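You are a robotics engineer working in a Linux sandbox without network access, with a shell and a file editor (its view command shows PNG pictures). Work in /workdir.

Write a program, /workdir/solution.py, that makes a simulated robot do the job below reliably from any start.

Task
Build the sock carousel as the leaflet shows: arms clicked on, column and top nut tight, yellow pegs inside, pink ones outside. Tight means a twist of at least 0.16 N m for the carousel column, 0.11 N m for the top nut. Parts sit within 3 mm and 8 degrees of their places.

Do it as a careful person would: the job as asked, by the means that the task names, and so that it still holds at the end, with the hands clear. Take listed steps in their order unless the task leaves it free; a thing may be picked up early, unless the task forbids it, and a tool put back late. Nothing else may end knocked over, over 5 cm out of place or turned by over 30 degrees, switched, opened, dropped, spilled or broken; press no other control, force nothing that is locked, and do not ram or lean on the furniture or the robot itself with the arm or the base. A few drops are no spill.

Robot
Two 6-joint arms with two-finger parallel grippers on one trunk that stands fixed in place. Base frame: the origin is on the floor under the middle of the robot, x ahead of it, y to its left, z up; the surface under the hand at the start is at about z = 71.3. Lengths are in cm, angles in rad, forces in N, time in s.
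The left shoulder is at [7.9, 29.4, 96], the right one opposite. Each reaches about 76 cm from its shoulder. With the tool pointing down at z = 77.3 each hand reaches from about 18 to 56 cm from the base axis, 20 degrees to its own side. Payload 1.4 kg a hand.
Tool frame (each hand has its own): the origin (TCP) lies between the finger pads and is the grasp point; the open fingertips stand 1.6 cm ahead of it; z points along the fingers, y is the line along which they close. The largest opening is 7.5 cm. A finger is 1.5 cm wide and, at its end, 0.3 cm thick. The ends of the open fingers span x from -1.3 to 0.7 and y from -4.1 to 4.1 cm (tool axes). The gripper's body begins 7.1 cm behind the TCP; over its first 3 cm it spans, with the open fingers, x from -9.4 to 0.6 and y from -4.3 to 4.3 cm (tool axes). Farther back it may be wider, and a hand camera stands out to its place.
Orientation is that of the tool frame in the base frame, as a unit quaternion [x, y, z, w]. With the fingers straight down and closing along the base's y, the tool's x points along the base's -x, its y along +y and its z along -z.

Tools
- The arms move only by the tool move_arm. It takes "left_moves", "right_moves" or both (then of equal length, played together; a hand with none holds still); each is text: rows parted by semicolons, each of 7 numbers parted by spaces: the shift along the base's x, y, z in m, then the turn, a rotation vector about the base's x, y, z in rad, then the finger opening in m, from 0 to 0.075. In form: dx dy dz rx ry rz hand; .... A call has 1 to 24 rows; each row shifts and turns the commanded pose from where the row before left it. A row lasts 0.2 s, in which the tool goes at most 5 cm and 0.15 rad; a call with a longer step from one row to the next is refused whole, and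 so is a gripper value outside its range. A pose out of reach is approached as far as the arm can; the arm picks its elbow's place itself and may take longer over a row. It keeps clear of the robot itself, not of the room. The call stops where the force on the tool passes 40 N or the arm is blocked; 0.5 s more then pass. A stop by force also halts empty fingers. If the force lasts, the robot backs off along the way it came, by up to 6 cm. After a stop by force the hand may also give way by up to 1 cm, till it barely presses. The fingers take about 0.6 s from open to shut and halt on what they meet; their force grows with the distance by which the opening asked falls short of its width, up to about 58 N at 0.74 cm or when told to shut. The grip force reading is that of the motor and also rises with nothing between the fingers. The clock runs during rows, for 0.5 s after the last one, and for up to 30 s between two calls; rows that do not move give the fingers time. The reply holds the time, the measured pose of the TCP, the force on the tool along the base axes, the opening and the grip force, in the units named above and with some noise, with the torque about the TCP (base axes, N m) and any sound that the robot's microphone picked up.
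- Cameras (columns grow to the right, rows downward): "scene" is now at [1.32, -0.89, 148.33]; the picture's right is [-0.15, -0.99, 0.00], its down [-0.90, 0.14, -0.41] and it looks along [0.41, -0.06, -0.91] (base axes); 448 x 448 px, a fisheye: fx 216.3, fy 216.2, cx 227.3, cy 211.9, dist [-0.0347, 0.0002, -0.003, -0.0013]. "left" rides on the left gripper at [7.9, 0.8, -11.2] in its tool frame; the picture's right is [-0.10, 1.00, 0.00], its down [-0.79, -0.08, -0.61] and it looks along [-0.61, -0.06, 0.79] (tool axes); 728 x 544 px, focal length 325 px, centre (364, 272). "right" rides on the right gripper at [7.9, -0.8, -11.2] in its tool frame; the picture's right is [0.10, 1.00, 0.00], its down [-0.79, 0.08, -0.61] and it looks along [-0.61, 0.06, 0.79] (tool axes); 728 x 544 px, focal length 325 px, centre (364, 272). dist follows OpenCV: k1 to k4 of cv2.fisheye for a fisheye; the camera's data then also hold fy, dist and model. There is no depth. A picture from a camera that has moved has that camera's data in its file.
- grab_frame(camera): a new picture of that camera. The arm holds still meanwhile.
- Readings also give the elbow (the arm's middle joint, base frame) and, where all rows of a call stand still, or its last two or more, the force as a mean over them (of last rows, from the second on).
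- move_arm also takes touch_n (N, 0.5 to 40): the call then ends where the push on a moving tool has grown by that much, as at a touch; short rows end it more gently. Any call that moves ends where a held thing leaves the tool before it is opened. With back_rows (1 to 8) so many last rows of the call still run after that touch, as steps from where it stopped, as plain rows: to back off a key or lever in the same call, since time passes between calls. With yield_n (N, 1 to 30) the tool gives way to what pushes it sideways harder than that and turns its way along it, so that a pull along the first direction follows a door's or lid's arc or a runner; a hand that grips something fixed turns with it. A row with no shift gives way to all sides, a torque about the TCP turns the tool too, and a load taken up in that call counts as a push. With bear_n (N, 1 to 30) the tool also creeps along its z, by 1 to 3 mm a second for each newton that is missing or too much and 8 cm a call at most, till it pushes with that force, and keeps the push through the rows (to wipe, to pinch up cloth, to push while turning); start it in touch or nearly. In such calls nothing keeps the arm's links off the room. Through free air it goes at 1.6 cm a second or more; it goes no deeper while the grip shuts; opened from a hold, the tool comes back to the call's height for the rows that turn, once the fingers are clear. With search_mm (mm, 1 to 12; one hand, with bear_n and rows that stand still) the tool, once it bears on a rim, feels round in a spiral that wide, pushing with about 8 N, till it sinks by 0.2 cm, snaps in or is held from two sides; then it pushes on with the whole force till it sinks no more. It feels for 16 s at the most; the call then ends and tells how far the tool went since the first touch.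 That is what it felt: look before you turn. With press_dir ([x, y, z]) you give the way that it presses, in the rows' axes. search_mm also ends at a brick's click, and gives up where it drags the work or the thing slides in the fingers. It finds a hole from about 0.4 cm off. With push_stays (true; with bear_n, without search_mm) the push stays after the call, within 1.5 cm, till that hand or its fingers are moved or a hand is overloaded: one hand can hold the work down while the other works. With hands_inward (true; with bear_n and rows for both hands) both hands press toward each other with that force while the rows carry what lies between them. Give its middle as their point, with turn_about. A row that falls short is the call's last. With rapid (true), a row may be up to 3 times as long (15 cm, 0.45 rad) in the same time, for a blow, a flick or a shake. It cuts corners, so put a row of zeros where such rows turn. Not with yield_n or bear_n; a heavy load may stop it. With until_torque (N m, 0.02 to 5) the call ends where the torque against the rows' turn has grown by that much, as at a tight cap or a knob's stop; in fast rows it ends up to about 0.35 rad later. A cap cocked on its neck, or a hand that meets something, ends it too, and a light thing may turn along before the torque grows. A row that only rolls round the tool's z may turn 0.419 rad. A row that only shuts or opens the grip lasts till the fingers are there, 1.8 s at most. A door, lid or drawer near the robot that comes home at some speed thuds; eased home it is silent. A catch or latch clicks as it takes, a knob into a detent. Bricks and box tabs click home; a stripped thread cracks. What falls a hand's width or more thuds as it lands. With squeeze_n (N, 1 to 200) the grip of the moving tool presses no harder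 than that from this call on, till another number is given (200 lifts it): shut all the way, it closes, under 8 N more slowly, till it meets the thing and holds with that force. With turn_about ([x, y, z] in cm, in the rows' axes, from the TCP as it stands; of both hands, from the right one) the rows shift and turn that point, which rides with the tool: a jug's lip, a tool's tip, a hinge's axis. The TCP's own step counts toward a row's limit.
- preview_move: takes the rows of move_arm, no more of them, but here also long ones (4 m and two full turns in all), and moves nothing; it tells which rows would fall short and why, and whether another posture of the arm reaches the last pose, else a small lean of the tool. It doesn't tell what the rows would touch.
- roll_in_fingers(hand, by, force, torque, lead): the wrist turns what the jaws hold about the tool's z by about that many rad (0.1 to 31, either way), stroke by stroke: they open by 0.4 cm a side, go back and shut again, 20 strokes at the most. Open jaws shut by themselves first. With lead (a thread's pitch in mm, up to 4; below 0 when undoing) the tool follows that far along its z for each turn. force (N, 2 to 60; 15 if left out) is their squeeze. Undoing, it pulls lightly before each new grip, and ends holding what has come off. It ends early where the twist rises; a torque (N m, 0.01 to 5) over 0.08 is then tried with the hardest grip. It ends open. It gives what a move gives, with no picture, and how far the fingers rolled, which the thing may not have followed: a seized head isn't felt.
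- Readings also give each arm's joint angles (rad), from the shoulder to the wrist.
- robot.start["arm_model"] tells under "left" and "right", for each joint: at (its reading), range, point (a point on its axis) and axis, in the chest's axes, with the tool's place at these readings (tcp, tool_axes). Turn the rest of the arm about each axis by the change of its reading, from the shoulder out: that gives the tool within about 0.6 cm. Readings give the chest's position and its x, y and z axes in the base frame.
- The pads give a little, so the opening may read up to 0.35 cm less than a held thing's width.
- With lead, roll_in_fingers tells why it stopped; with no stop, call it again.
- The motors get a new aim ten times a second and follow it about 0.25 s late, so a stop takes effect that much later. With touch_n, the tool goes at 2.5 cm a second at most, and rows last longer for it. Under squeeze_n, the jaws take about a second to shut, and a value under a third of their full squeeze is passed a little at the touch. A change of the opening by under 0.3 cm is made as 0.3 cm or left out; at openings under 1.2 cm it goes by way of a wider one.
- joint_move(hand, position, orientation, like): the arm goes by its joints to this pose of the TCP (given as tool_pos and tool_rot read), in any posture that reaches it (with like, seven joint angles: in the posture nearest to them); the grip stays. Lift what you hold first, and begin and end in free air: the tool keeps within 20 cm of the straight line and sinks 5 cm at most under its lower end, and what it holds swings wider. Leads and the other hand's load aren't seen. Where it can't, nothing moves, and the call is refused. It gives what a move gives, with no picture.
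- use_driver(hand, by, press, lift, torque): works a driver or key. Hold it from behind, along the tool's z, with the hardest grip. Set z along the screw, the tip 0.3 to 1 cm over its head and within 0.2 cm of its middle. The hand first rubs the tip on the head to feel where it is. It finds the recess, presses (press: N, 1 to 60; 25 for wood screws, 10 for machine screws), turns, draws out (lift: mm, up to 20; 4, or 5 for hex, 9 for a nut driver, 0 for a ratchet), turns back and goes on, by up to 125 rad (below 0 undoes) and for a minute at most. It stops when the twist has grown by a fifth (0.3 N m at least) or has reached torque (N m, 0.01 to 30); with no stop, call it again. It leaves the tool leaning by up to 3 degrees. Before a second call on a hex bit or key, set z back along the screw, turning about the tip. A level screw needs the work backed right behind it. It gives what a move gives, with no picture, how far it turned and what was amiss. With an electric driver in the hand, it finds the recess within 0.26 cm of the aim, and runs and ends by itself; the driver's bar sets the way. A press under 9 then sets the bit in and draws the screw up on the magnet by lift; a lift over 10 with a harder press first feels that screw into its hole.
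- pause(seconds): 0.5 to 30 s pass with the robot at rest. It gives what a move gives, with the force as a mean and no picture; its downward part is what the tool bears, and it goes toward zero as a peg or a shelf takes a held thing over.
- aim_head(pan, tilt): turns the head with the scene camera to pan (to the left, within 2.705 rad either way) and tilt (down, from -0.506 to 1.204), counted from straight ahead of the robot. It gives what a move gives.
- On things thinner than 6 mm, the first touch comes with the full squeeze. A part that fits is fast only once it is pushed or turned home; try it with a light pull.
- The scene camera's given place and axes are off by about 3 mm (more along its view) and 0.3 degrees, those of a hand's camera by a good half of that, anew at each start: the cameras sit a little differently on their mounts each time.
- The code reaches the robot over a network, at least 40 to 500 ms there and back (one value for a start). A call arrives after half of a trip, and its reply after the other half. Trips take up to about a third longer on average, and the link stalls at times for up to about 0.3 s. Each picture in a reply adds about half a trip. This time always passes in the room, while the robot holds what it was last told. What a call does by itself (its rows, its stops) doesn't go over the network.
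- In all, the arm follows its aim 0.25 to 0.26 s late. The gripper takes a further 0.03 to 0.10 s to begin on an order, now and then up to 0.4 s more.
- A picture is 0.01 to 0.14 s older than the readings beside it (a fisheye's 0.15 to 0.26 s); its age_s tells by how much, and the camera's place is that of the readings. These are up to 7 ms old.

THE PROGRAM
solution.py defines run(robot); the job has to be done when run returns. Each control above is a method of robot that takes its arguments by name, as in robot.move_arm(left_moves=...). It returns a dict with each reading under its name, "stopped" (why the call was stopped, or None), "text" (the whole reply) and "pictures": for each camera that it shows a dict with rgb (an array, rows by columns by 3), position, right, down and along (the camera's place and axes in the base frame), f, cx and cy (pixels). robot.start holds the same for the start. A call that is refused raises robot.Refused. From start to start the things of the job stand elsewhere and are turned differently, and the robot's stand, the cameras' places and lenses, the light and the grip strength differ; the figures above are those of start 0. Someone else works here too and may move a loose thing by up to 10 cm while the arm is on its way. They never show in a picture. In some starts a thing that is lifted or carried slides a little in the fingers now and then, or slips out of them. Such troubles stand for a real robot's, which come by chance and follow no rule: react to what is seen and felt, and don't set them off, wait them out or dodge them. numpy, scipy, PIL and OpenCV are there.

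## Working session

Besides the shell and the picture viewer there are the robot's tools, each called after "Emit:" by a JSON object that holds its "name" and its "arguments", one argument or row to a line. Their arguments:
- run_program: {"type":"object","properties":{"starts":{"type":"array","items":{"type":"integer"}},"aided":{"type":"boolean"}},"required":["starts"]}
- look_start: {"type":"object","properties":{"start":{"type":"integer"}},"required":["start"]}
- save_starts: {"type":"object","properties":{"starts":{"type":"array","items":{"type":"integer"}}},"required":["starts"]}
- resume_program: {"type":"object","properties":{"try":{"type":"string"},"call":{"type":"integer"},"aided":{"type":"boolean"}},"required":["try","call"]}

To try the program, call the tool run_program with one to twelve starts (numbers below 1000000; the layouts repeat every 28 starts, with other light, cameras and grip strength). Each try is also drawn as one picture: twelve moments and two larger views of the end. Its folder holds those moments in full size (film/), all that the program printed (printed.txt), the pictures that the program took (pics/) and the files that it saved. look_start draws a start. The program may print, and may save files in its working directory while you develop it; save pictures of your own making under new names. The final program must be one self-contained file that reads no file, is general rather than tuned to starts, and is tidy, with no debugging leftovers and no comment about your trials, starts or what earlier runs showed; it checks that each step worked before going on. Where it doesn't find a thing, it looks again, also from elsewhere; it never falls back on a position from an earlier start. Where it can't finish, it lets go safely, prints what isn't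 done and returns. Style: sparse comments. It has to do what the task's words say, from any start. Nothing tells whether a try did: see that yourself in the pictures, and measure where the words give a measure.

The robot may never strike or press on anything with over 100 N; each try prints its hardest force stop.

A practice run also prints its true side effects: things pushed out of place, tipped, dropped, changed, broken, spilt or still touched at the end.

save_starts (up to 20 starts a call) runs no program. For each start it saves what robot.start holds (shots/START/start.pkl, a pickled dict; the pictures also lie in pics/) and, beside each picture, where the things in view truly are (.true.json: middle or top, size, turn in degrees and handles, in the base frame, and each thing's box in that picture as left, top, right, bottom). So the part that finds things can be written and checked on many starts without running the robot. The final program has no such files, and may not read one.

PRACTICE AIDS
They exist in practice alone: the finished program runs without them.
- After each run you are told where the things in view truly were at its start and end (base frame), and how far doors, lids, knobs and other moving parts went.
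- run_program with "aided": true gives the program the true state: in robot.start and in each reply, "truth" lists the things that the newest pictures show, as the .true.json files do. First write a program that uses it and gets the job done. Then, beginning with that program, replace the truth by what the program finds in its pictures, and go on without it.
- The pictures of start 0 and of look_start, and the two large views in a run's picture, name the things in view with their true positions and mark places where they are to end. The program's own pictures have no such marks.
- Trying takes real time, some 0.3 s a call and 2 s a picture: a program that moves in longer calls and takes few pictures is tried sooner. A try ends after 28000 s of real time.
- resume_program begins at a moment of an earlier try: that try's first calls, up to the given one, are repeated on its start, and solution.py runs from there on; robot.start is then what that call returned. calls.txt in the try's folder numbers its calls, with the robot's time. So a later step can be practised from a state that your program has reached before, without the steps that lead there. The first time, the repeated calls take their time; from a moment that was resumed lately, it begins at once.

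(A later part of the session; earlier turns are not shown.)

```bash
cd /workdir && sed -n 125,320p dev/src/d_arm.py
```

```text
    @property
    def upright(self):
        return self.frame[2, 2] > 0.97

    def overlaps(self, other):
        if (self.kind is BLOCK) != (other.kind is BLOCK):
            return False
        outlines = [cv2.convexHull(np.float32(carry(p.frame, p.kind.shape.corners)[:, :2])) for p in (self, other)]
        return cv2.intersectConvexConvex(*outlines)[0] > 0.3 * min(map(cv2.contourArea, outlines))


@dataclass
class View:
    """What one picture told: (part, its pose seen from the camera, the information on that) for each part."""
    arm: Linkage
    joints: np.ndarray
    gears: np.ndarray
    camera: np.ndarray
    notes: list = field(default_factory=list)


def measurement(picture, sighting, part):
    axes, result = both(picture.camera[:3, :3]), sighting.fit
    spread = np.linalg.inv(result.information + stiffness([3, 3, 3, 0.6, 0.6, 0.6]))
    frame = part.kind.like(nudge(result.frame, spread @ result.pull), part.frame)
    floor = np.diag(np.square([0.02, 0.02, 0.004 * picture.depth(part.middle), 0.01, 0.01, 0.01]))
    return part, inverse(picture.camera) @ frame, np.linalg.inv(axes.T @ spread @ axes + floor)


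class Map:
    """The loose things on the table. Seeing them from many postures also reveals the arms' errors."""

    def __init__(self, room, arms):
        self.room, self.arms, self.parts, self.views, self.clock = room, arms, [], [], 0

    def of(self, kind):
        return [part for part in self.parts if part.kind is kind]

    def sure(self, kind):
        return [part for part in self.of(kind) if part.looks and part.merit > 0.5]

    def put(self, kind, frame, merit, old=None):
        self.parts = [part for part in self.parts if part is not old] + [Part(kind, frame, merit, looks=1, rest=frame)]

    def prune(self, loose):
        """Drops doubles, and doubtful parts beyond the number of their kind that is loose."""
        ranked, self.parts = sorted(self.parts, key=lambda part: -part.merit), []
        for part in ranked:
            spare = len(self.sure(part.kind)) >= loose(part.kind) and part.merit < 0.7
            if not spare and not any(part.overlaps(other) for other in self.parts):
                self.parts.append(part)

    def common_shift(self, sightings, slack):
        offers = [(part.middle - point(s.frame, s.kind.shape.middle), k)
                  for k, s in enumerate(sightings) for part in self.of(s.kind)]
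        offers = [(shift * (X + Y), k) for shift, k in offers if length(shift) < max(5 * slack, 2)]

        def support(shift):
            near = [(k, length(other - shift)) for other, k in offers]
            return sum(max(np.exp(-d * d / 2) for j, d in near if j == k) for k in {k for k, _ in near})
        return max([np.zeros(3)] + [shift for shift, _ in offers], key=lambda s: support(s) - 0.1 * length(s))

    def absorb(self, picture, sightings, slack):
        self.clock += 1
        shift, news = self.common_shift(sightings, slack), []
        for sighting in sightings:
            frame, kind = shifted(sighting.frame, shift), sighting.kind
            middle = point(frame, kind.shape.middle)
            depth, sight = picture.depth(middle), unit(middle - picture.eye)
            merit = sighting.score * min(1, sighting.seen + 0.1) * min(1, 25 / depth, abs(sight[2]) / 0.45) ** 0.5
            if kind is COLUMN and self.outvoted(frame, sighting.vote, slack + 0.02 * depth):
                continue
            same = [part for part in self.of(kind)
                    if part.seen_at < self.clock and self.agrees(part, frame, slack + 0.02 * depth, sight)]
            sighting.part = min(same, key=lambda other: length(other.middle - middle), default=None)
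            if sighting.part:
                sighting.part.merit, sighting.part.seen_at = max(sighting.part.merit, merit), self.clock
                sighting.part.votes += sighting.vote
            else:
                news.append((sighting, Part(kind, frame, merit, self.clock, rest=frame, votes=sighting.vote)))
        if slack <= 0.5:
            self.parts = [part for part in self.parts if part.seen_at == self.clock
                          or not self.is_gone(picture, replace(part, frame=shifted(part.frame, -shift)))]
        for sighting, part in news:
            rivals = [other for other in self.parts if self.clash(picture, part, other, slack)]
            sure = sighting.score > 0.75 and sighting.seen > 0.8 and part.merit > 0.6
            if all(other.seen_at < self.clock and (sure or part.merit > 0.9 * other.merit) for other in rivals):
                self.parts = [other for other in self.parts if other not in rivals] + [part]
                sighting.part = part
        for sighting in sightings:
            if sighting.part:
                sighting.part.looks += picture.view.arm is not None
                if sighting.score > 0.65 and (picture.view.arm is not None or sighting.kind not in PEGS.values()):
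                    picture.view.notes.append(measurement(picture, sighting, sighting.part))
        if picture.view.notes:
            self.views.append(picture.view)

    def outvoted(self, frame, vote, slack):
        """Whether a column is known to lie the other way round; if this vote tips the scale, that one is dropped."""
        for part in self.of(COLUMN):
            if self.agrees(part, frame @ END_FOR_END, slack):
                part.votes, part.seen_at = part.votes - vote, self.clock
                if part.votes >= 0:
                    return True
                self.parts.remove(part)
        return False

    def clash(self, picture, new, old, slack):
        """Whether the two would stand in each other's place, or are drawn from the same patch of the picture."""
        if length(new.middle - old.middle) > new.kind.shape.radius + old.kind.shape.radius + 3:
            return False
        if new.overlaps(old):
            return True
        if new.kind.colour != old.kind.colour or old.seen_at == self.clock:
            return False
        a, b = (picture.draw(part.kind.shape, part.frame) for part in (new, old))
        return (a & b).sum() > 0.4 * min(a.sum(), b.sum()) or length(new.middle - old.middle) < 1.2 + 0.7 * slack

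    @staticmethod
    def agrees(part, frame, slack, sight=np.zeros(3)):
        kind = part.kind
        step = gap(kind.like(frame, part.frame), part.frame)
        step[:3] -= 0.75 * (step[:3] @ sight) * sight
        return (length(step[3:]) < 0.15 + 0.5 / kind.shape.radius
                and length(step[:3]) < 0.2 + 1.2 * slack + (part.looks < 2))

    @staticmethod
    def is_gone(picture, part):
        shape = part.kind.shape
        if not 2 + shape.radius < picture.depth(part.middle) < 45:
            return False
        body = picture.draw(shape, part.frame)
        shown = body & picture.free
        return (shown.sum() > max(60, 0.4 * body.sum()) and picture.masks['table'][shown].mean() > 0.6
                and picture.masks[part.kind.colour][shown].mean() < 0.3)

    def adjust(self, rounds=3):
        """Least squares over the arms' errors and the parts' poses, with each camera's own jitter folded in."""
        parts = list({note[0]: None for view in self.views for note in view.notes})
        size = len(ERROR_SPREAD)
        slots = {arm: size * k + np.arange(size) for k, arm in enumerate(self.arms)}
        slots.update({part: size * len(self.arms) + 6 * k + np.arange(6) for k, part in enumerate(parts)})
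        total = size * len(self.arms) + 6 * len(parts)
        for _ in range(rounds):
            normal, pull = np.zeros((total, total)), np.zeros(total)

            def add(index, rows, weight, miss):
                normal[np.ix_(index, index)] += rows.T @ weight @ rows
                pull[index] -= rows.T @ weight @ miss
            for arm in self.arms:
                add(slots[arm], np.eye(size), np.diag(ERROR_SPREAD ** -2.0), arm.errors - USUAL_ERRORS)
            for part in parts:
                give = 1 if part.upright else 5
                add(slots[part], np.eye(6), stiffness([30, 30, 0.02 * give, 0.005 * give, 0.005 * give, 3]),
                    gap(part.frame, part.rest))
            for view, camera, slopes in self.cameras():
                count = len(view.notes)
                frames = np.array([note[0].frame for note in view.notes])
                miss = gap(inverse(camera) @ frames, np.array([note[1] for note in view.notes])).ravel()
                axes = both(camera[:3, :3]).T
                by_camera = -(axes @ lever(frames[:, :3, 3] - camera[:3, 3])).reshape(-1, 6)
                jitter = stiffness([0.06] * 3 + [0.0025] * 3 if view.arm else [0.4, 0.4, 0.7] + [0.006] * 3)
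                trust = np.ones(count)
                for _ in range(3):
                    weight = np.zeros((count, 6, count, 6))
                    for k, note in enumerate(view.notes):
                        weight[k, :, k] = trust[k] * note[2]
                    weight = weight.reshape(6 * count, -1)
                    gain = np.linalg.solve(jitter + by_camera.T @ weight @ by_camera, by_camera.T @ weight)
                    rest = (miss - by_camera @ gain @ miss).reshape(-1, 6)
                    trust = np.array([1 / (1 + r @ note[2] @ r / 15) for r, note in zip(rest, view.notes)])
                rows, index = np.kron(np.eye(count), axes), np.concatenate([slots[note[0]] for note in view.notes])
                if view.arm:
                    rows, index = np.c_[rows, by_camera @ slopes], np.r_[index, slots[view.arm]]
                add(index, rows, weight - weight @ by_camera @ gain, miss)
            step = np.linalg.solve(normal, pull)
            for arm in self.arms:
                arm.errors = arm.errors + step[slots[arm]]
            for part in parts:
                part.frame = nudge(part.frame, step[slots[part]])

    def cameras(self):
        for arm in [None] + self.arms:
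            views = [view for view in self.views if view.arm is arm]
            if arm is None:
                yield from ((view, view.camera, None) for view in views)
            elif views:
                trials = arm.errors + np.vstack([np.zeros(len(ERROR_SPREAD)), 1e-5 * np.eye(len(ERROR_SPREAD))])
                joints, gears = (np.array([[getattr(view, key)] for view in views]) for key in ('joints', 'gears'))
                cameras = arm.camera(joints, gears, trials)
                slopes = np.swapaxes(gap(cameras[:, 1:], cameras[:, :1]), 1, 2) / 1e-5
                yield from zip(views, cameras[:, 0], slopes)
```

```bash
cd /workdir && cat dev/src/e_space.py; cat dev/xlib.py; cat dev/go
```

```text
# ---------------------------------------------------------------- free space

def skin(solid, sides, spacing):
    """Points over the side faces of a lofted solid."""
    levels, points = solid.reshape(-1, sides, 3), []
    for low, high in zip(levels, levels[1:]):
        for outline in np.linspace(low, high, int(np.ceil(abs(high[0, 2] - low[0, 2]) / spacing)) + 1):
            for a, b in zip(outline, np.roll(outline, -1, 0)):
                points.append(np.linspace(a, b, int(np.ceil(length(b - a) / spacing)), endpoint=False))
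    points = np.vstack(points)
    return points[np.unique(np.round(points / (0.4 * spacing)), axis=0, return_index=True)[1]]


def cloud(shape, spacing):
    return np.vstack([skin(solid, (solid[:, 2] == solid[0, 2]).sum(), spacing) for solid in shape.solids])


def box_points(low, high, spacing):
    ticks = [np.linspace(a, b, int(np.ceil((b - a) / spacing)) + 1) for a, b in zip(low, high)]
    points = np.stack(np.meshgrid(*ticks), -1).reshape(-1, 3)
    return points[((points == low) | (points == high)).any(1)]


FINGER_POINTS = {side: np.vstack([skin(solid, 4, spacing) for solid, spacing in zip(finger.solids, (0.6, 0.8, 1.1, 1.6))])
                 for side, finger in FINGERS.items()}
BODY_POINTS = np.vstack([box_points((-10.3, -5, -8.6), (0.6, 5, -5.9), 1.7),
                         carry(pose([8.6, 0, -12], -0.66 * Y), box_points((-1.25, -2.1, -1.25), (1.25, 2.1, 1.25), 1.4)),
                         np.linspace((-1, 0, -13), (7, 0, -12), 6),
                         *[ring(3.2, z, 8) - 4.4 * X for z in (-11, -14, -17)]])
MOTOR_POINTS = box_points((-10.5, -3.2, -4.5), (3.2, 3.2, 2.3), 3.5)
SIGHT_LINES = np.linspace([(7.9, 0, -17), (7.9, 0, -13.6)], (1.5, 0, -2), 14).reshape(-1, 3)
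BALL = 4 * np.array([X, -X, Y, -Y, -Z])
WIDE = 7.5
MARGINS = (0.1, 0.3, 0.6, 1.0, 2.0)


def hand_points(opening, load=None):
    fingers = [points + side * opening / 2 * Y for side, points in FINGER_POINTS.items()]
    return np.vstack(fingers + [BODY_POINTS] + ([] if load is None else [load]))


class Heights:
    """The height of whatever stands on each spot, widened by each of MARGINS."""
    STEP, CORNER, SIZE = 0.2, np.array([-20.0, -95.0]), (600, 900)

    def __init__(self, ground, bodies=()):
        self.top = ground.copy()
        for shape, frame in bodies:
            for solid in shape.solids:
                points = carry(frame, solid)
                cells = (points[:, :2] - self.CORNER) / self.STEP
                low = np.floor(cells.min(0)).astype(int).clip(0, np.array(self.SIZE) - 1)
                patch = self.top[low[0]:int(cells[:, 0].max()) + 2, low[1]:int(cells[:, 1].max()) + 2]
                mask = np.zeros(patch.shape, np.uint8)
                if mask.size:
                    cv2.fillConvexPoly(mask, cv2.convexHull(np.int32((cells - low)[:, ::-1] * 16)), 1, cv2.LINE_8, 4)
                    patch[mask > 0] = np.maximum(patch[mask > 0], points[:, 2].max())
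        self.layers = np.array([cv2.dilate(self.top, cv2.getStructuringElement(
            cv2.MORPH_ELLIPSE, (2 * int(margin / self.STEP + 0.1) + 1,) * 2)) for margin in MARGINS])

    @classmethod
    def ground(cls, room, arms):
        spots = np.dstack(np.meshgrid(*map(np.arange, cls.SIZE), indexing='ij')) * cls.STEP + cls.CORNER
        table, sheet = ((spots - frame[:2, 3]) @ frame[:2, :2] for frame in (room.table, room.leaflet))
        top = np.where((table[..., 0] < room.low[0] - 8) | (table[..., 1] > room.high[1] + 2), TABLE + 5, TABLE)
        leaning = (sheet[..., 0] > -0.4) & (sheet[..., 1] > -LEAFLET_HALF - 0.5)
        slope = TABLE + np.minimum(0.9 + LEAFLET_TOP / LEAFLET_DEPTH * sheet[..., 0], 30)
        top[leaning] = np.maximum(top, slope)[leaning]
        top[(table[..., 0] > room.high[0] - 0.5) | (table[..., 1] < room.low[1] + 0.5)] = 250
        top[(spots[..., 0] < 17.5) & (np.abs(spots[..., 1]) < 43.5)] = 86.5
        for arm in arms:
            top[length(spots - arm.shoulder[:2, 3]) < 6] = 100
        top[length(spots) < 7] = 250
        return np.float32(top)

    def clearance(self, points):
        """The largest of MARGINS by which a set of points keeps clear, or 0; over the last two axes."""
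        cells = np.round((points[..., :2] - self.CORNER) / self.STEP).astype(int).clip(0, np.array(self.SIZE) - 1)
        index, best = cells[..., 0] * self.SIZE[1] + cells[..., 1], np.zeros(points.shape[:-2])
        for margin, layer in zip(MARGINS, self.layers):
            top = layer.ravel()[index]
            need = np.where(top > TABLE, margin, min(margin, 0.1))
            best[(points[..., 2] > top + need).all(-1)] = margin
        return best

    def arm_clearance(self, arm, joints, points):
        links = arm.links(np.nan_to_num(joints))
        limbs = [carry(links[3], BALL)] + [point(links[2], share * FOREARM * Z)[..., None, :] + BALL for share in (0.4, 0.7)]
        every = np.concatenate([carry(links[-1], points), carry(links[4], MOTOR_POINTS)] + limbs, -2)
        return self.clearance(every) * (arm.leeway(joints) > 0)


# ---------------------------------------------------------------- ways to hold a part

@dataclass
class Grips:
    """Tool poses in a part's frame, with the width held and the lean away from straight above."""
    frames: np.ndarray
    widths: np.ndarray
    leans: np.ndarray
    costs: np.ndarray

    def __getitem__(self, index):
        return Grips(self.frames[index], self.widths[index], self.leans[index], self.costs[index])

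    def __add__(self, other):
        return Grips(*map(np.concatenate, zip(vars(self).values(), vars(other).values())))

    def openings(self, play):
        return np.minimum(self.widths + play * (self.widths > 0), WIDE)


def pinches(place, width, leans, floor=-9.0, pad=(-0.2, 0, 0.7), turn=0.0, cost=0.0):
    """Grips that put a spot of the pads on place; the fingertips stay above floor."""
    leans = np.radians(leans)
    frames = pose(place, turn * Z) @ about(Y, PI - leans) @ pose(-np.array(pad))
    frames[:, 2, 3] += np.maximum(0, floor - carry(frames, FINGERS[1].solids[0])[..., 2].min(1))
    return Grips(frames, np.full(len(leans), width), leans, cost + 0.5 * leans ** 2)


def touches(leans, rolls):
    """Grips that put the lowest spot of the shut fingertips on the origin."""
    leans, rolls = np.radians(list(product(leans, rolls))).T
    frames = about(Y, PI - leans) @ about(Z, rolls)
    tips = carry(frames, oblong(0.57, 0.3, 1.6, -0.13))
    share = np.exp(-20 * tips[..., 2:])
    frames[:, :3, 3] = -(share * tips).sum(1) / share.sum(1)
    return Grips(frames, 0 * leans, leans, 0.5 * leans ** 2)


def head_pinches(leans, turn):
    """Fingertip grips on the head of a peg that lies on either of its sides; with no turn they point toward its tip."""
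    grips = []
    for (rest, _, _), width in zip(PEG_RESTS[1:], (1.98, 1.38)):
        frame = shifted(lying_at(PEGS['pink'], rest, 0, np.zeros(3)), -TABLE * Z)
        grips.append(pinches(point(frame, 4.65 * Z), width, leans, 0.2, TIPS, heading(-frame[:3, 2]) + turn))
        grips[-1].frames = inverse(frame) @ grips[-1].frames
    return grips[0] + grips[1]


def variants(kind, frame):
    """The poses that are the same to a gripper."""
    return frame @ about(Z, yaws(1 if kind is ARM else 2 if kind in PEGS.values() else 36, 2 * PI))


FLAT_LEANS = [-30, -15, 0, 10, 20, 30, 40, 46, 52, 57]
STEEP_LEANS = [-90, -75, -60, -50, -40, -30, -15, 0, 10, 20, 30, 40, 50, 60, 68, 75, 90]
TIPS = (-0.1, 0, 1.2)
PEG_GRIPS = (pinches((0, 0, 4.8), 1.38, STEEP_LEANS[5:-3], PEG_NECK + 0.35)
             + pinches((0, 0, 4.8), 1.98, STEEP_LEANS[5:-3], PEG_NECK + 0.35, turn=PI / 2, cost=2.5))
PEG_GRIPS.costs += np.minimum(4 * (PEG_GRIPS.leans - 0.25) ** 2, 2.5)
GRIPS = {COLUMN: (pinches((0, 0, 7.0), 2.85, [0], pad=(0, 0, 0.8))
                  + pinches((0, 0, 5.5), 2.85, [lean for lean in STEEP_LEANS if abs(lean) > 25], pad=(-0.4, 0, 0.6))),
         HUB: pinches((0, 0, 0.5), 5.8, FLAT_LEANS, 0.2),
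         NUT: pinches((0, 0, 1.0), 2.85, FLAT_LEANS, 0.5),
         ARM: (pinches((PIN_HOLE + 0.2, 0, 0.5), 1.8, FLAT_LEANS, 0.2)
               + pinches((PIN_HOLE + 0.8, 0, 0.5), 1.8, FLAT_LEANS, 0.2, turn=PI, cost=0.9)),
         **dict.fromkeys(PEGS.values(), PEG_GRIPS)}
# further grips that only serve to move a part about on the table
RAISING = head_pinches([42, 47, 52, 57], 0) + head_pinches([-32, -27], PI)
CROSS_LEANS = [side * lean for side in (-1, 1) for lean in (50, 70, 90, 110, 130)]
SPARE_GRIPS = {COLUMN: [pinches((0, 0, 4.5), 2.85, [-130, -115, -102, 102, 115, 130], pad=(-0.4, 0, 0.6))]
               + [pinches((0, 0, z), 2.85, CROSS_LEANS, pad=TIPS, cost=0.7) for z in (2.2, 4.5, 6.8)],
               HUB: [pinches((-0.9, 0, 0.7), 5.65, FLAT_LEANS[-4:], 0.2, TIPS, cost=0.7)],
               NUT: [pinches((-0.3, 0, 1.5), 2.75, FLAT_LEANS[-6:] + [62], 0.5, TIPS, cost=0.7)],
               ARM: [pinches((x, 0, 0.5), 1.8, FLAT_LEANS[1::2], 0.2, turn=turn) for x in (-1.5, 1, 3.8) for turn in (0, PI)]
               + [pinches((4.3 * side, 0, 0.6), 1.8, FLAT_LEANS[-4:], 0.2, TIPS, PI * (side > 0), 0.7) for side in (-1, 1)],
               **dict.fromkeys(PEGS.values(), [RAISING, head_pinches([0, 25], 0), head_pinches([0, 25, 47], PI)])}
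TOUCHES = touches([0], [0]) + touches([15, 30, 40, 46, 52], [0, -60, 60])
LONG_TOUCHES = TOUCHES + touches([46, 52, 57], [-90, 90])
# where and how the shut fingertips drag a flat part, and the share of their way that it follows
HANDLES = {HUB: [(np.array([HUB_TOP * Z]), TOUCHES, 1), (ring(0.9, HUB_TOP + 0.3, 6), LONG_TOUCHES, 0.6)],
           NUT: [(ring(2.0, NUT_TOP - 0.4, 12), LONG_TOUCHES, 1), (ring(0.7, NUT_TOP, 8), LONG_TOUCHES, 0.4)],
           ARM: [(np.outer(list(PEG_HOLES.values()), X) + ARM_TOP * Z, TOUCHES, 1)]}
STRADDLES = pinches((2, 0, 0.2), 2.4, [-15, 0, 15, 30, 45]) + pinches((2, 0, 0.2), 2.4, [-15, 0, 15, 30, 45], turn=PI)


@dataclass
class Move:
    """Carrying a part with one grip from source to target; index is its slot, unless it is only set down again."""
    cost: float
    part: Part
    hand: 'Hand'
    grip: Grips
    source: np.ndarray
    target: np.ndarray
    index: int = None
    spin: float = 0.0
    share: float = 1.0

    @property
    def way(self):
        return self.share * (self.target - self.source)[:3, 3]


def log(*a):
    if QUIET: print(*a,file=open('trace.txt','a'))
    else: print(*a)
QUIET=True
def tr(robot,*words): return [(x['centre'],x['yaw'],x['tilt'],x['foot_top_z'][0]) for w in words for x in true_things(robot,w) if 'thumb' not in x['name']]
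def near(robot,word,p,r=4): return [(x['centre'],x['yaw'],x['tilt'],x['foot_top_z'][0]) for x in true_things(robot,word) if length(np.array(x['centre'])[:2]-p[:2])<r and x['centre'][2]>p[2]-5]
def trace(*a):
    W=WORK[0]
    log('[%d]'%W.robot.n if W else '',*['%.2f'%x if isinstance(x,float) else x for x in a])
def say(h,tag,word=None):
    r=h.reply; t=r['text']; extra=[l for l in t.split('\n') if not l.startswith(('left','right','time','chest','head'))]
    print('[%d] %s t=%.0f'%(h.robot.n,tag,r['time_s']),h.here[:3,3],'lag',np.round((h.joints-h.aim)*100,1),'w %.2f F'%h.width,h.force,'T',h.torque,'|',' '.join(extra)[:200],near(h.robot,word,h.here[:3,3]) if word else '')
def boot(robot,path):
    import re
    robot=Logged(robot,int(re.findall(r'(\d+)\.pkl',path)[0])); W=load_state(path,robot); WORK[0]=W
    for h in W.hands:
        if not hasattr(h,'gears'): h.gears=np.tanh((h.aim-h.reading)/0.003); h.heard=''
    for v in W.map.views:
        if not hasattr(v,'gears'): v.gears=None if v.lag is None else np.tanh(v.lag/0.003); W.map.old=True
    if W.map.__dict__.pop('old',0): W.map.adjust()
    W.__dict__.setdefault('tight',{COLUMN}); W.doubt=0
    if W.carousel: W.carousel.__dict__.setdefault('lost',False)
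    for h in W.hands: h.__dict__.setdefault('last_held',np.full(3,-100.))
    if W.carousel: W.carousel.__dict__.setdefault('skews',np.zeros(4)); W.carousel.__dict__.setdefault('unchecked',[]); W.carousel.update()
    if hasattr(W.room,'frame'):
        L=pickle.load(open(path.rsplit('/',1)[0]+'/log.pkl','rb')); p=[e['r']['pictures']['scene'] for e in L['log'] if e['kw'].get('camera')=='scene'][0]
        W.room=W.map.room=Room(plan_view(dict(p,rgb=cv2.imdecode(p['rgb'],1)))); W.ground=Heights.ground(W.room,W.hands)
    return robot,W
def checkpoint(W,loud=True):
    dump_state(W,'state_%d.pkl'%W.robot.n); log('== state %d t=%.0f cpu=%.0f'%(W.robot.n,max(h.reply['time_s'] for h in W.hands),time.process_time()),[(k.name,i) for k,i in W.carousel.filled][-1:])
def report(W,robot=None):
    for q in W.map.parts: print('  %-11s'%q.kind.name,q.middle,'%.0f'%(heading(q.frame[:3,0 if q.upright else 2])*57.3),q.upright,q.looks,'%.2f'%q.merit)
def overlay(p,items,box=(164,30,564,400),sc=2):
    x0,y0,x1,y1=box
    im=cv2.resize(np.uint8(p.rgb[y0:y1,x0:x1,::-1]),None,fx=sc,fy=sc,interpolation=cv2.INTER_CUBIC); im=np.uint8(255*(im/255.)**0.7)
    for shape,frame,col in items:
        eye=point(inverse(frame),p.eye); pts,_,_=shape.edges(eye,3*length(eye-shape.middle)/p.focal); pts=carry(frame,pts); pts=pts[p.shows(pts,shape)]
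        for u in (p.project(pts)-[x0,y0]+0.5)*sc-0.5: cv2.circle(im,(int(u[0]*16),int(u[1]*16)),12,col,-1,cv2.LINE_AA,4)
    return im
def debug(hand,p,held=None,slot=None):
    W=WORK[0]; n=hand.robot.n; C=W.carousel; b,c=LAST[:2]; arm=LAST[2] if len(LAST)>2 else None
    im=overlay(p,([(hand.load.kind.shape,held,(0,0,255))] if held is not None else [])+[(C.stem,b.frame,(0,255,255))]+([(ARM.shape,arm.frame,(0,255,0))] if arm else [(C.rotor,c.frame,(0,255,0))] if c else []))
    m=' '.join('%.2f/%d'%(x.met,x.count) for x in (b,c,arm) if x)
    cv2.putText(im,'%d %s'%(n,m),(5,25),0,0.8,(255,255,0),2); cv2.imwrite('ov_%04d.jpg'%n,im)
    extra=''
    if held is not None and hand.load.kind is ARM:
        hub=tr(hand.robot,'hub'); me=sorted(true_things(hand.robot,'carousel arm'),key=lambda x:length(np.array(x['centre'])-held[:3,3]))[:1]
        if hub and me: extra='SKEW seen %.1f true %.0f'%(-gap(slot,held)[5]*57.3,wrap(me[0]['yaw']-hub[0][1],90))
    if held is not None:
        kind=hand.load.kind; mid=point(held,kind.shape.middle); T=hand.robot.truth or []
        ref,word=(point(arm.frame,ARM.shape.middle),'carousel arm') if arm else (point(c.frame,HUB.shape.middle),'hub') if kind is ARM else (point(b.frame,FOOT.shape.middle),'foot')
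        near1=lambda w,p:min([np.array(x['centre']) for x in T if w in x['name'] and 'block' not in x['name']]+[np.full(3,999.)],key=lambda q:length(q-p))
        sight=unit(point(held,FITTINGS[kind].lip)-p.eye); true=near1(kind.name.split()[-1],mid)-near1(word,ref); e=mid-ref-true; e0=point(hand.here@hand.load.taken,kind.shape.middle)-ref-true
        extra+=' ERR %s lean %.0f along %.2f prior %.2f lat %.2f'%(kind.name.split()[0],hand.load.move.grip.leans[0]*57.3,e@sight,e0@sight,length(e-e@sight*sight))
    log('   [%d] met'%n,m,'dz %.2f'%(b.frame[2,3]-74),'spun',C.spun[:3,3],np.round(angles(C.spun[:3,:3])*57.3,1),[t[1:3] for t in tr(hand.robot,'hub')],extra)
WORK=[None]
#!/bin/bash
# dev/go [RUN CALL [code]] : build solution.py that resumes from a saved state (or runs from the start)
cd /workdir
if [ -n "$1" ]; then d=$(ls -d runs/$(printf %03d ${1%%.*})_start$( [[ $1 == *.* ]] && echo ${1##*.} || echo '*')); echo $d; boot="robot,W=boot(robot,'/workdir/$d/state_$2.pkl')"; else boot="robot=Logged(robot); W=WORK[0]=Builder(robot)"; fi
cat > /tmp/main.py <<EOT
def run(robot):
    $boot
    try:
        ${3:-W.build()}
    except Exception: traceback.print_exc(file=sys.stdout)
    robot.save()
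EOT
python3 dev/build.py dev/devrun.py dev/xlib.py /tmp/x.py /tmp/main.py && python3 -c "import solution" && python3 -m pyflakes solution.py 2>/dev/null | head
```

```bash
cd /workdir && sed -n 85,175p dev/src/b_shapes.py; sed -n 105,126p dev/src/d_arm.py; cat dev/final_main.py
```

```text
def foot_shape():
    return (Shape().solid(ring(6.6, 0, 64), ring(6.6, 1.18, 64), ring(6.4, 1.38, 64), ring(2, FOOT_TOP, 64))
            .solid(ring(0.38, FOOT_TOP, 12), ring(0.38, STUD_TOP - 0.1, 12), ring(0.28, STUD_TOP, 12)))


def column_shape():
    return (Shape().solid(ring(1.69, 0), ring(1.69, 0.4), ring(1.32, 0.93))
            .solid(ring(1.32, 0.93), ring(1.32, 7.8))
            .solid(ring(1.32, 7.8), ring(1.61, 8.05), ring(1.61, COLLAR_TOP))
            .solid(ring(0.5, COLLAR_TOP, 16), ring(0.5, SPINDLE_TOP - 0.2, 16), ring(0.33, SPINDLE_TOP, 16))
            .solid(ring(0.28, SPINDLE_TOP, 12), ring(0.28, COLUMN_TOP, 12)))


def pins_shape(shape, shown):
    for x, y, _ in ring(PIN_RADIUS, 0, 4):
        shape.solid(oblong(0.38, 0.38, HUB_TOP, x, y), oblong(0.38, 0.38, PIN_TOP - 0.1, x, y),
                    oblong(0.28, 0.28, PIN_TOP, x, y), creases=[0, 1] * shown, outline=shown)
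    return shape


def disc_shape():
    return (Shape().solid(ring(2.9, 0, 48), ring(2.9, HUB_TOP, 48), creases=[1])
            .hole(ring(0.5, HUB_TOP, 16)).hole(ring(0.5, 0, 16), -Z))


def arm_shape():
    shape = Shape().solid(oblong(ARM_END, 0.9, 0), oblong(ARM_END, 0.9, ARM_TOP), creases=[1], outline=False)
    shape.hole(oblong(0.42, 0.42, ARM_TOP, PIN_HOLE))
    for x in PEG_HOLES.values():
        shape.hole(oblong(0.64, 0.44, ARM_TOP, x))
    return shape


def nut_shape():
    return (Shape().solid(ring(2.6, 0, 48), ring(2.6, 0.28, 48), creases=[1])
            .solid(ring(1.37, 0.28), ring(1.43, NUT_TOP - 0.22), ring(1.24, NUT_TOP), creases=[0]))


def rounded_box(half, radius, z):
    """The level outlines of a box with rounded edges whose middle is at height z."""
    polar, around = np.radians(np.mgrid[15:180:30, 15:360:30])
    ball = np.sin(polar)[..., None] * outward(around) - np.cos(polar)[..., None] * Z
    return radius * ball + np.sign(ball) * np.subtract(half, radius) + z * Z


def peg_shape():
    return (Shape().solid(oblong(0.26, 0.37, 0), oblong(0.59, 0.38, 0.66), oblong(0.59, 0.38, PEG_NECK + 0.02))
            .solid(*rounded_box((1.0, 0.7, 0.65), 0.21, (PEG_NECK + PEG_TOP) / 2)))


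@dataclass(eq=False)
class Kind:
    """rests: the ways it lies on a table, each with the yaws to try and a handicap; fold: its symmetry about z."""
    name: str
    colour: str
    count: int
    shape: Shape
    fold: int
    rests: list

    def like(self, frame, model):
        """The same pose, turned by the part's symmetry to lie nearest to model."""
        local = frame[:3, :3].T @ model[:3, :3]
        angle = np.arctan2(local[1, 0] - local[0, 1], local[0, 0] + local[1, 1])
        return frame @ about(Z, angle - wrap(angle, 2 * PI / self.fold) if self.fold else angle)


def yaws(count, span):
    return np.arange(count) * span / count


UPRIGHT, FLIPPED = np.eye(4), about(X, PI)
PEG_RESTS = [(UPRIGHT, yaws(12, PI), 0), (about(X, PI / 2 - 0.07), yaws(24, 2 * PI), 0.04),
             (about(Y, PI / 2 - 0.115), yaws(24, 2 * PI), 0.06)]
FOOT = Kind('foot', 'teal', 1, foot_shape(), 0, [(UPRIGHT, [0], 0)])
COLUMN = Kind('column', 'white', 1, column_shape(), 0,
              [(about(Y, PI / 2 + 0.01), yaws(36, 2 * PI), 0), (UPRIGHT, [0], 0)])
HUB = Kind('hub', 'teal', 1, pins_shape(disc_shape(), False), 0, [(UPRIGHT, [0], 0)])
DISC, PINS = disc_shape(), pins_shape(Shape(), True)
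ARM = Kind('arm', 'white', 4, arm_shape(), 1, [(UPRIGHT, yaws(48, 2 * PI), 0)])
NUT = Kind('nut', 'teal', 1, nut_shape(), 0, [(UPRIGHT, [0], 0)])
PEGS = {colour: Kind(colour + ' peg', colour, 4, peg_shape(), 2, PEG_RESTS) for colour in PEG_HOLES}
BLOCK = Kind('peg block', 'wood', 1, Shape().solid(oblong(4.5, 9, 0), oblong(4.5, 9, 2.4), creases=[1]), 2,
             [(UPRIGHT, yaws(30, PI), 0)])
KINDS = [FOOT, COLUMN, HUB, ARM, NUT, *PEGS.values(), BLOCK]


        """How far the nearest joint is from its limit."""
        return np.nan_to_num(np.minimum(joints - self.low, self.high - joints).min(-1), nan=-1)


# ---------------------------------------------------------------- the map

@dataclass(eq=False)
class Part:
    """votes: the evidence that a lying column points the way its frame has it."""
    kind: Kind
    frame: np.ndarray
    merit: float = 0.0
    seen_at: int = 0
    looks: int = 0
    rest: np.ndarray = None
    votes: float = 1.0

    @property
    def middle(self):
        return point(self.frame, self.kind.shape.middle)

    @property


def run(robot):
    builder = None
    try:
        builder = Builder(robot)
        builder.build()
        print('The carousel is built.')
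    except (Trouble, robot.Refused) as trouble:
        print('Stopped: %s. Not done: %s.' % (trouble, builder.give_up() if builder else 'everything'))
```

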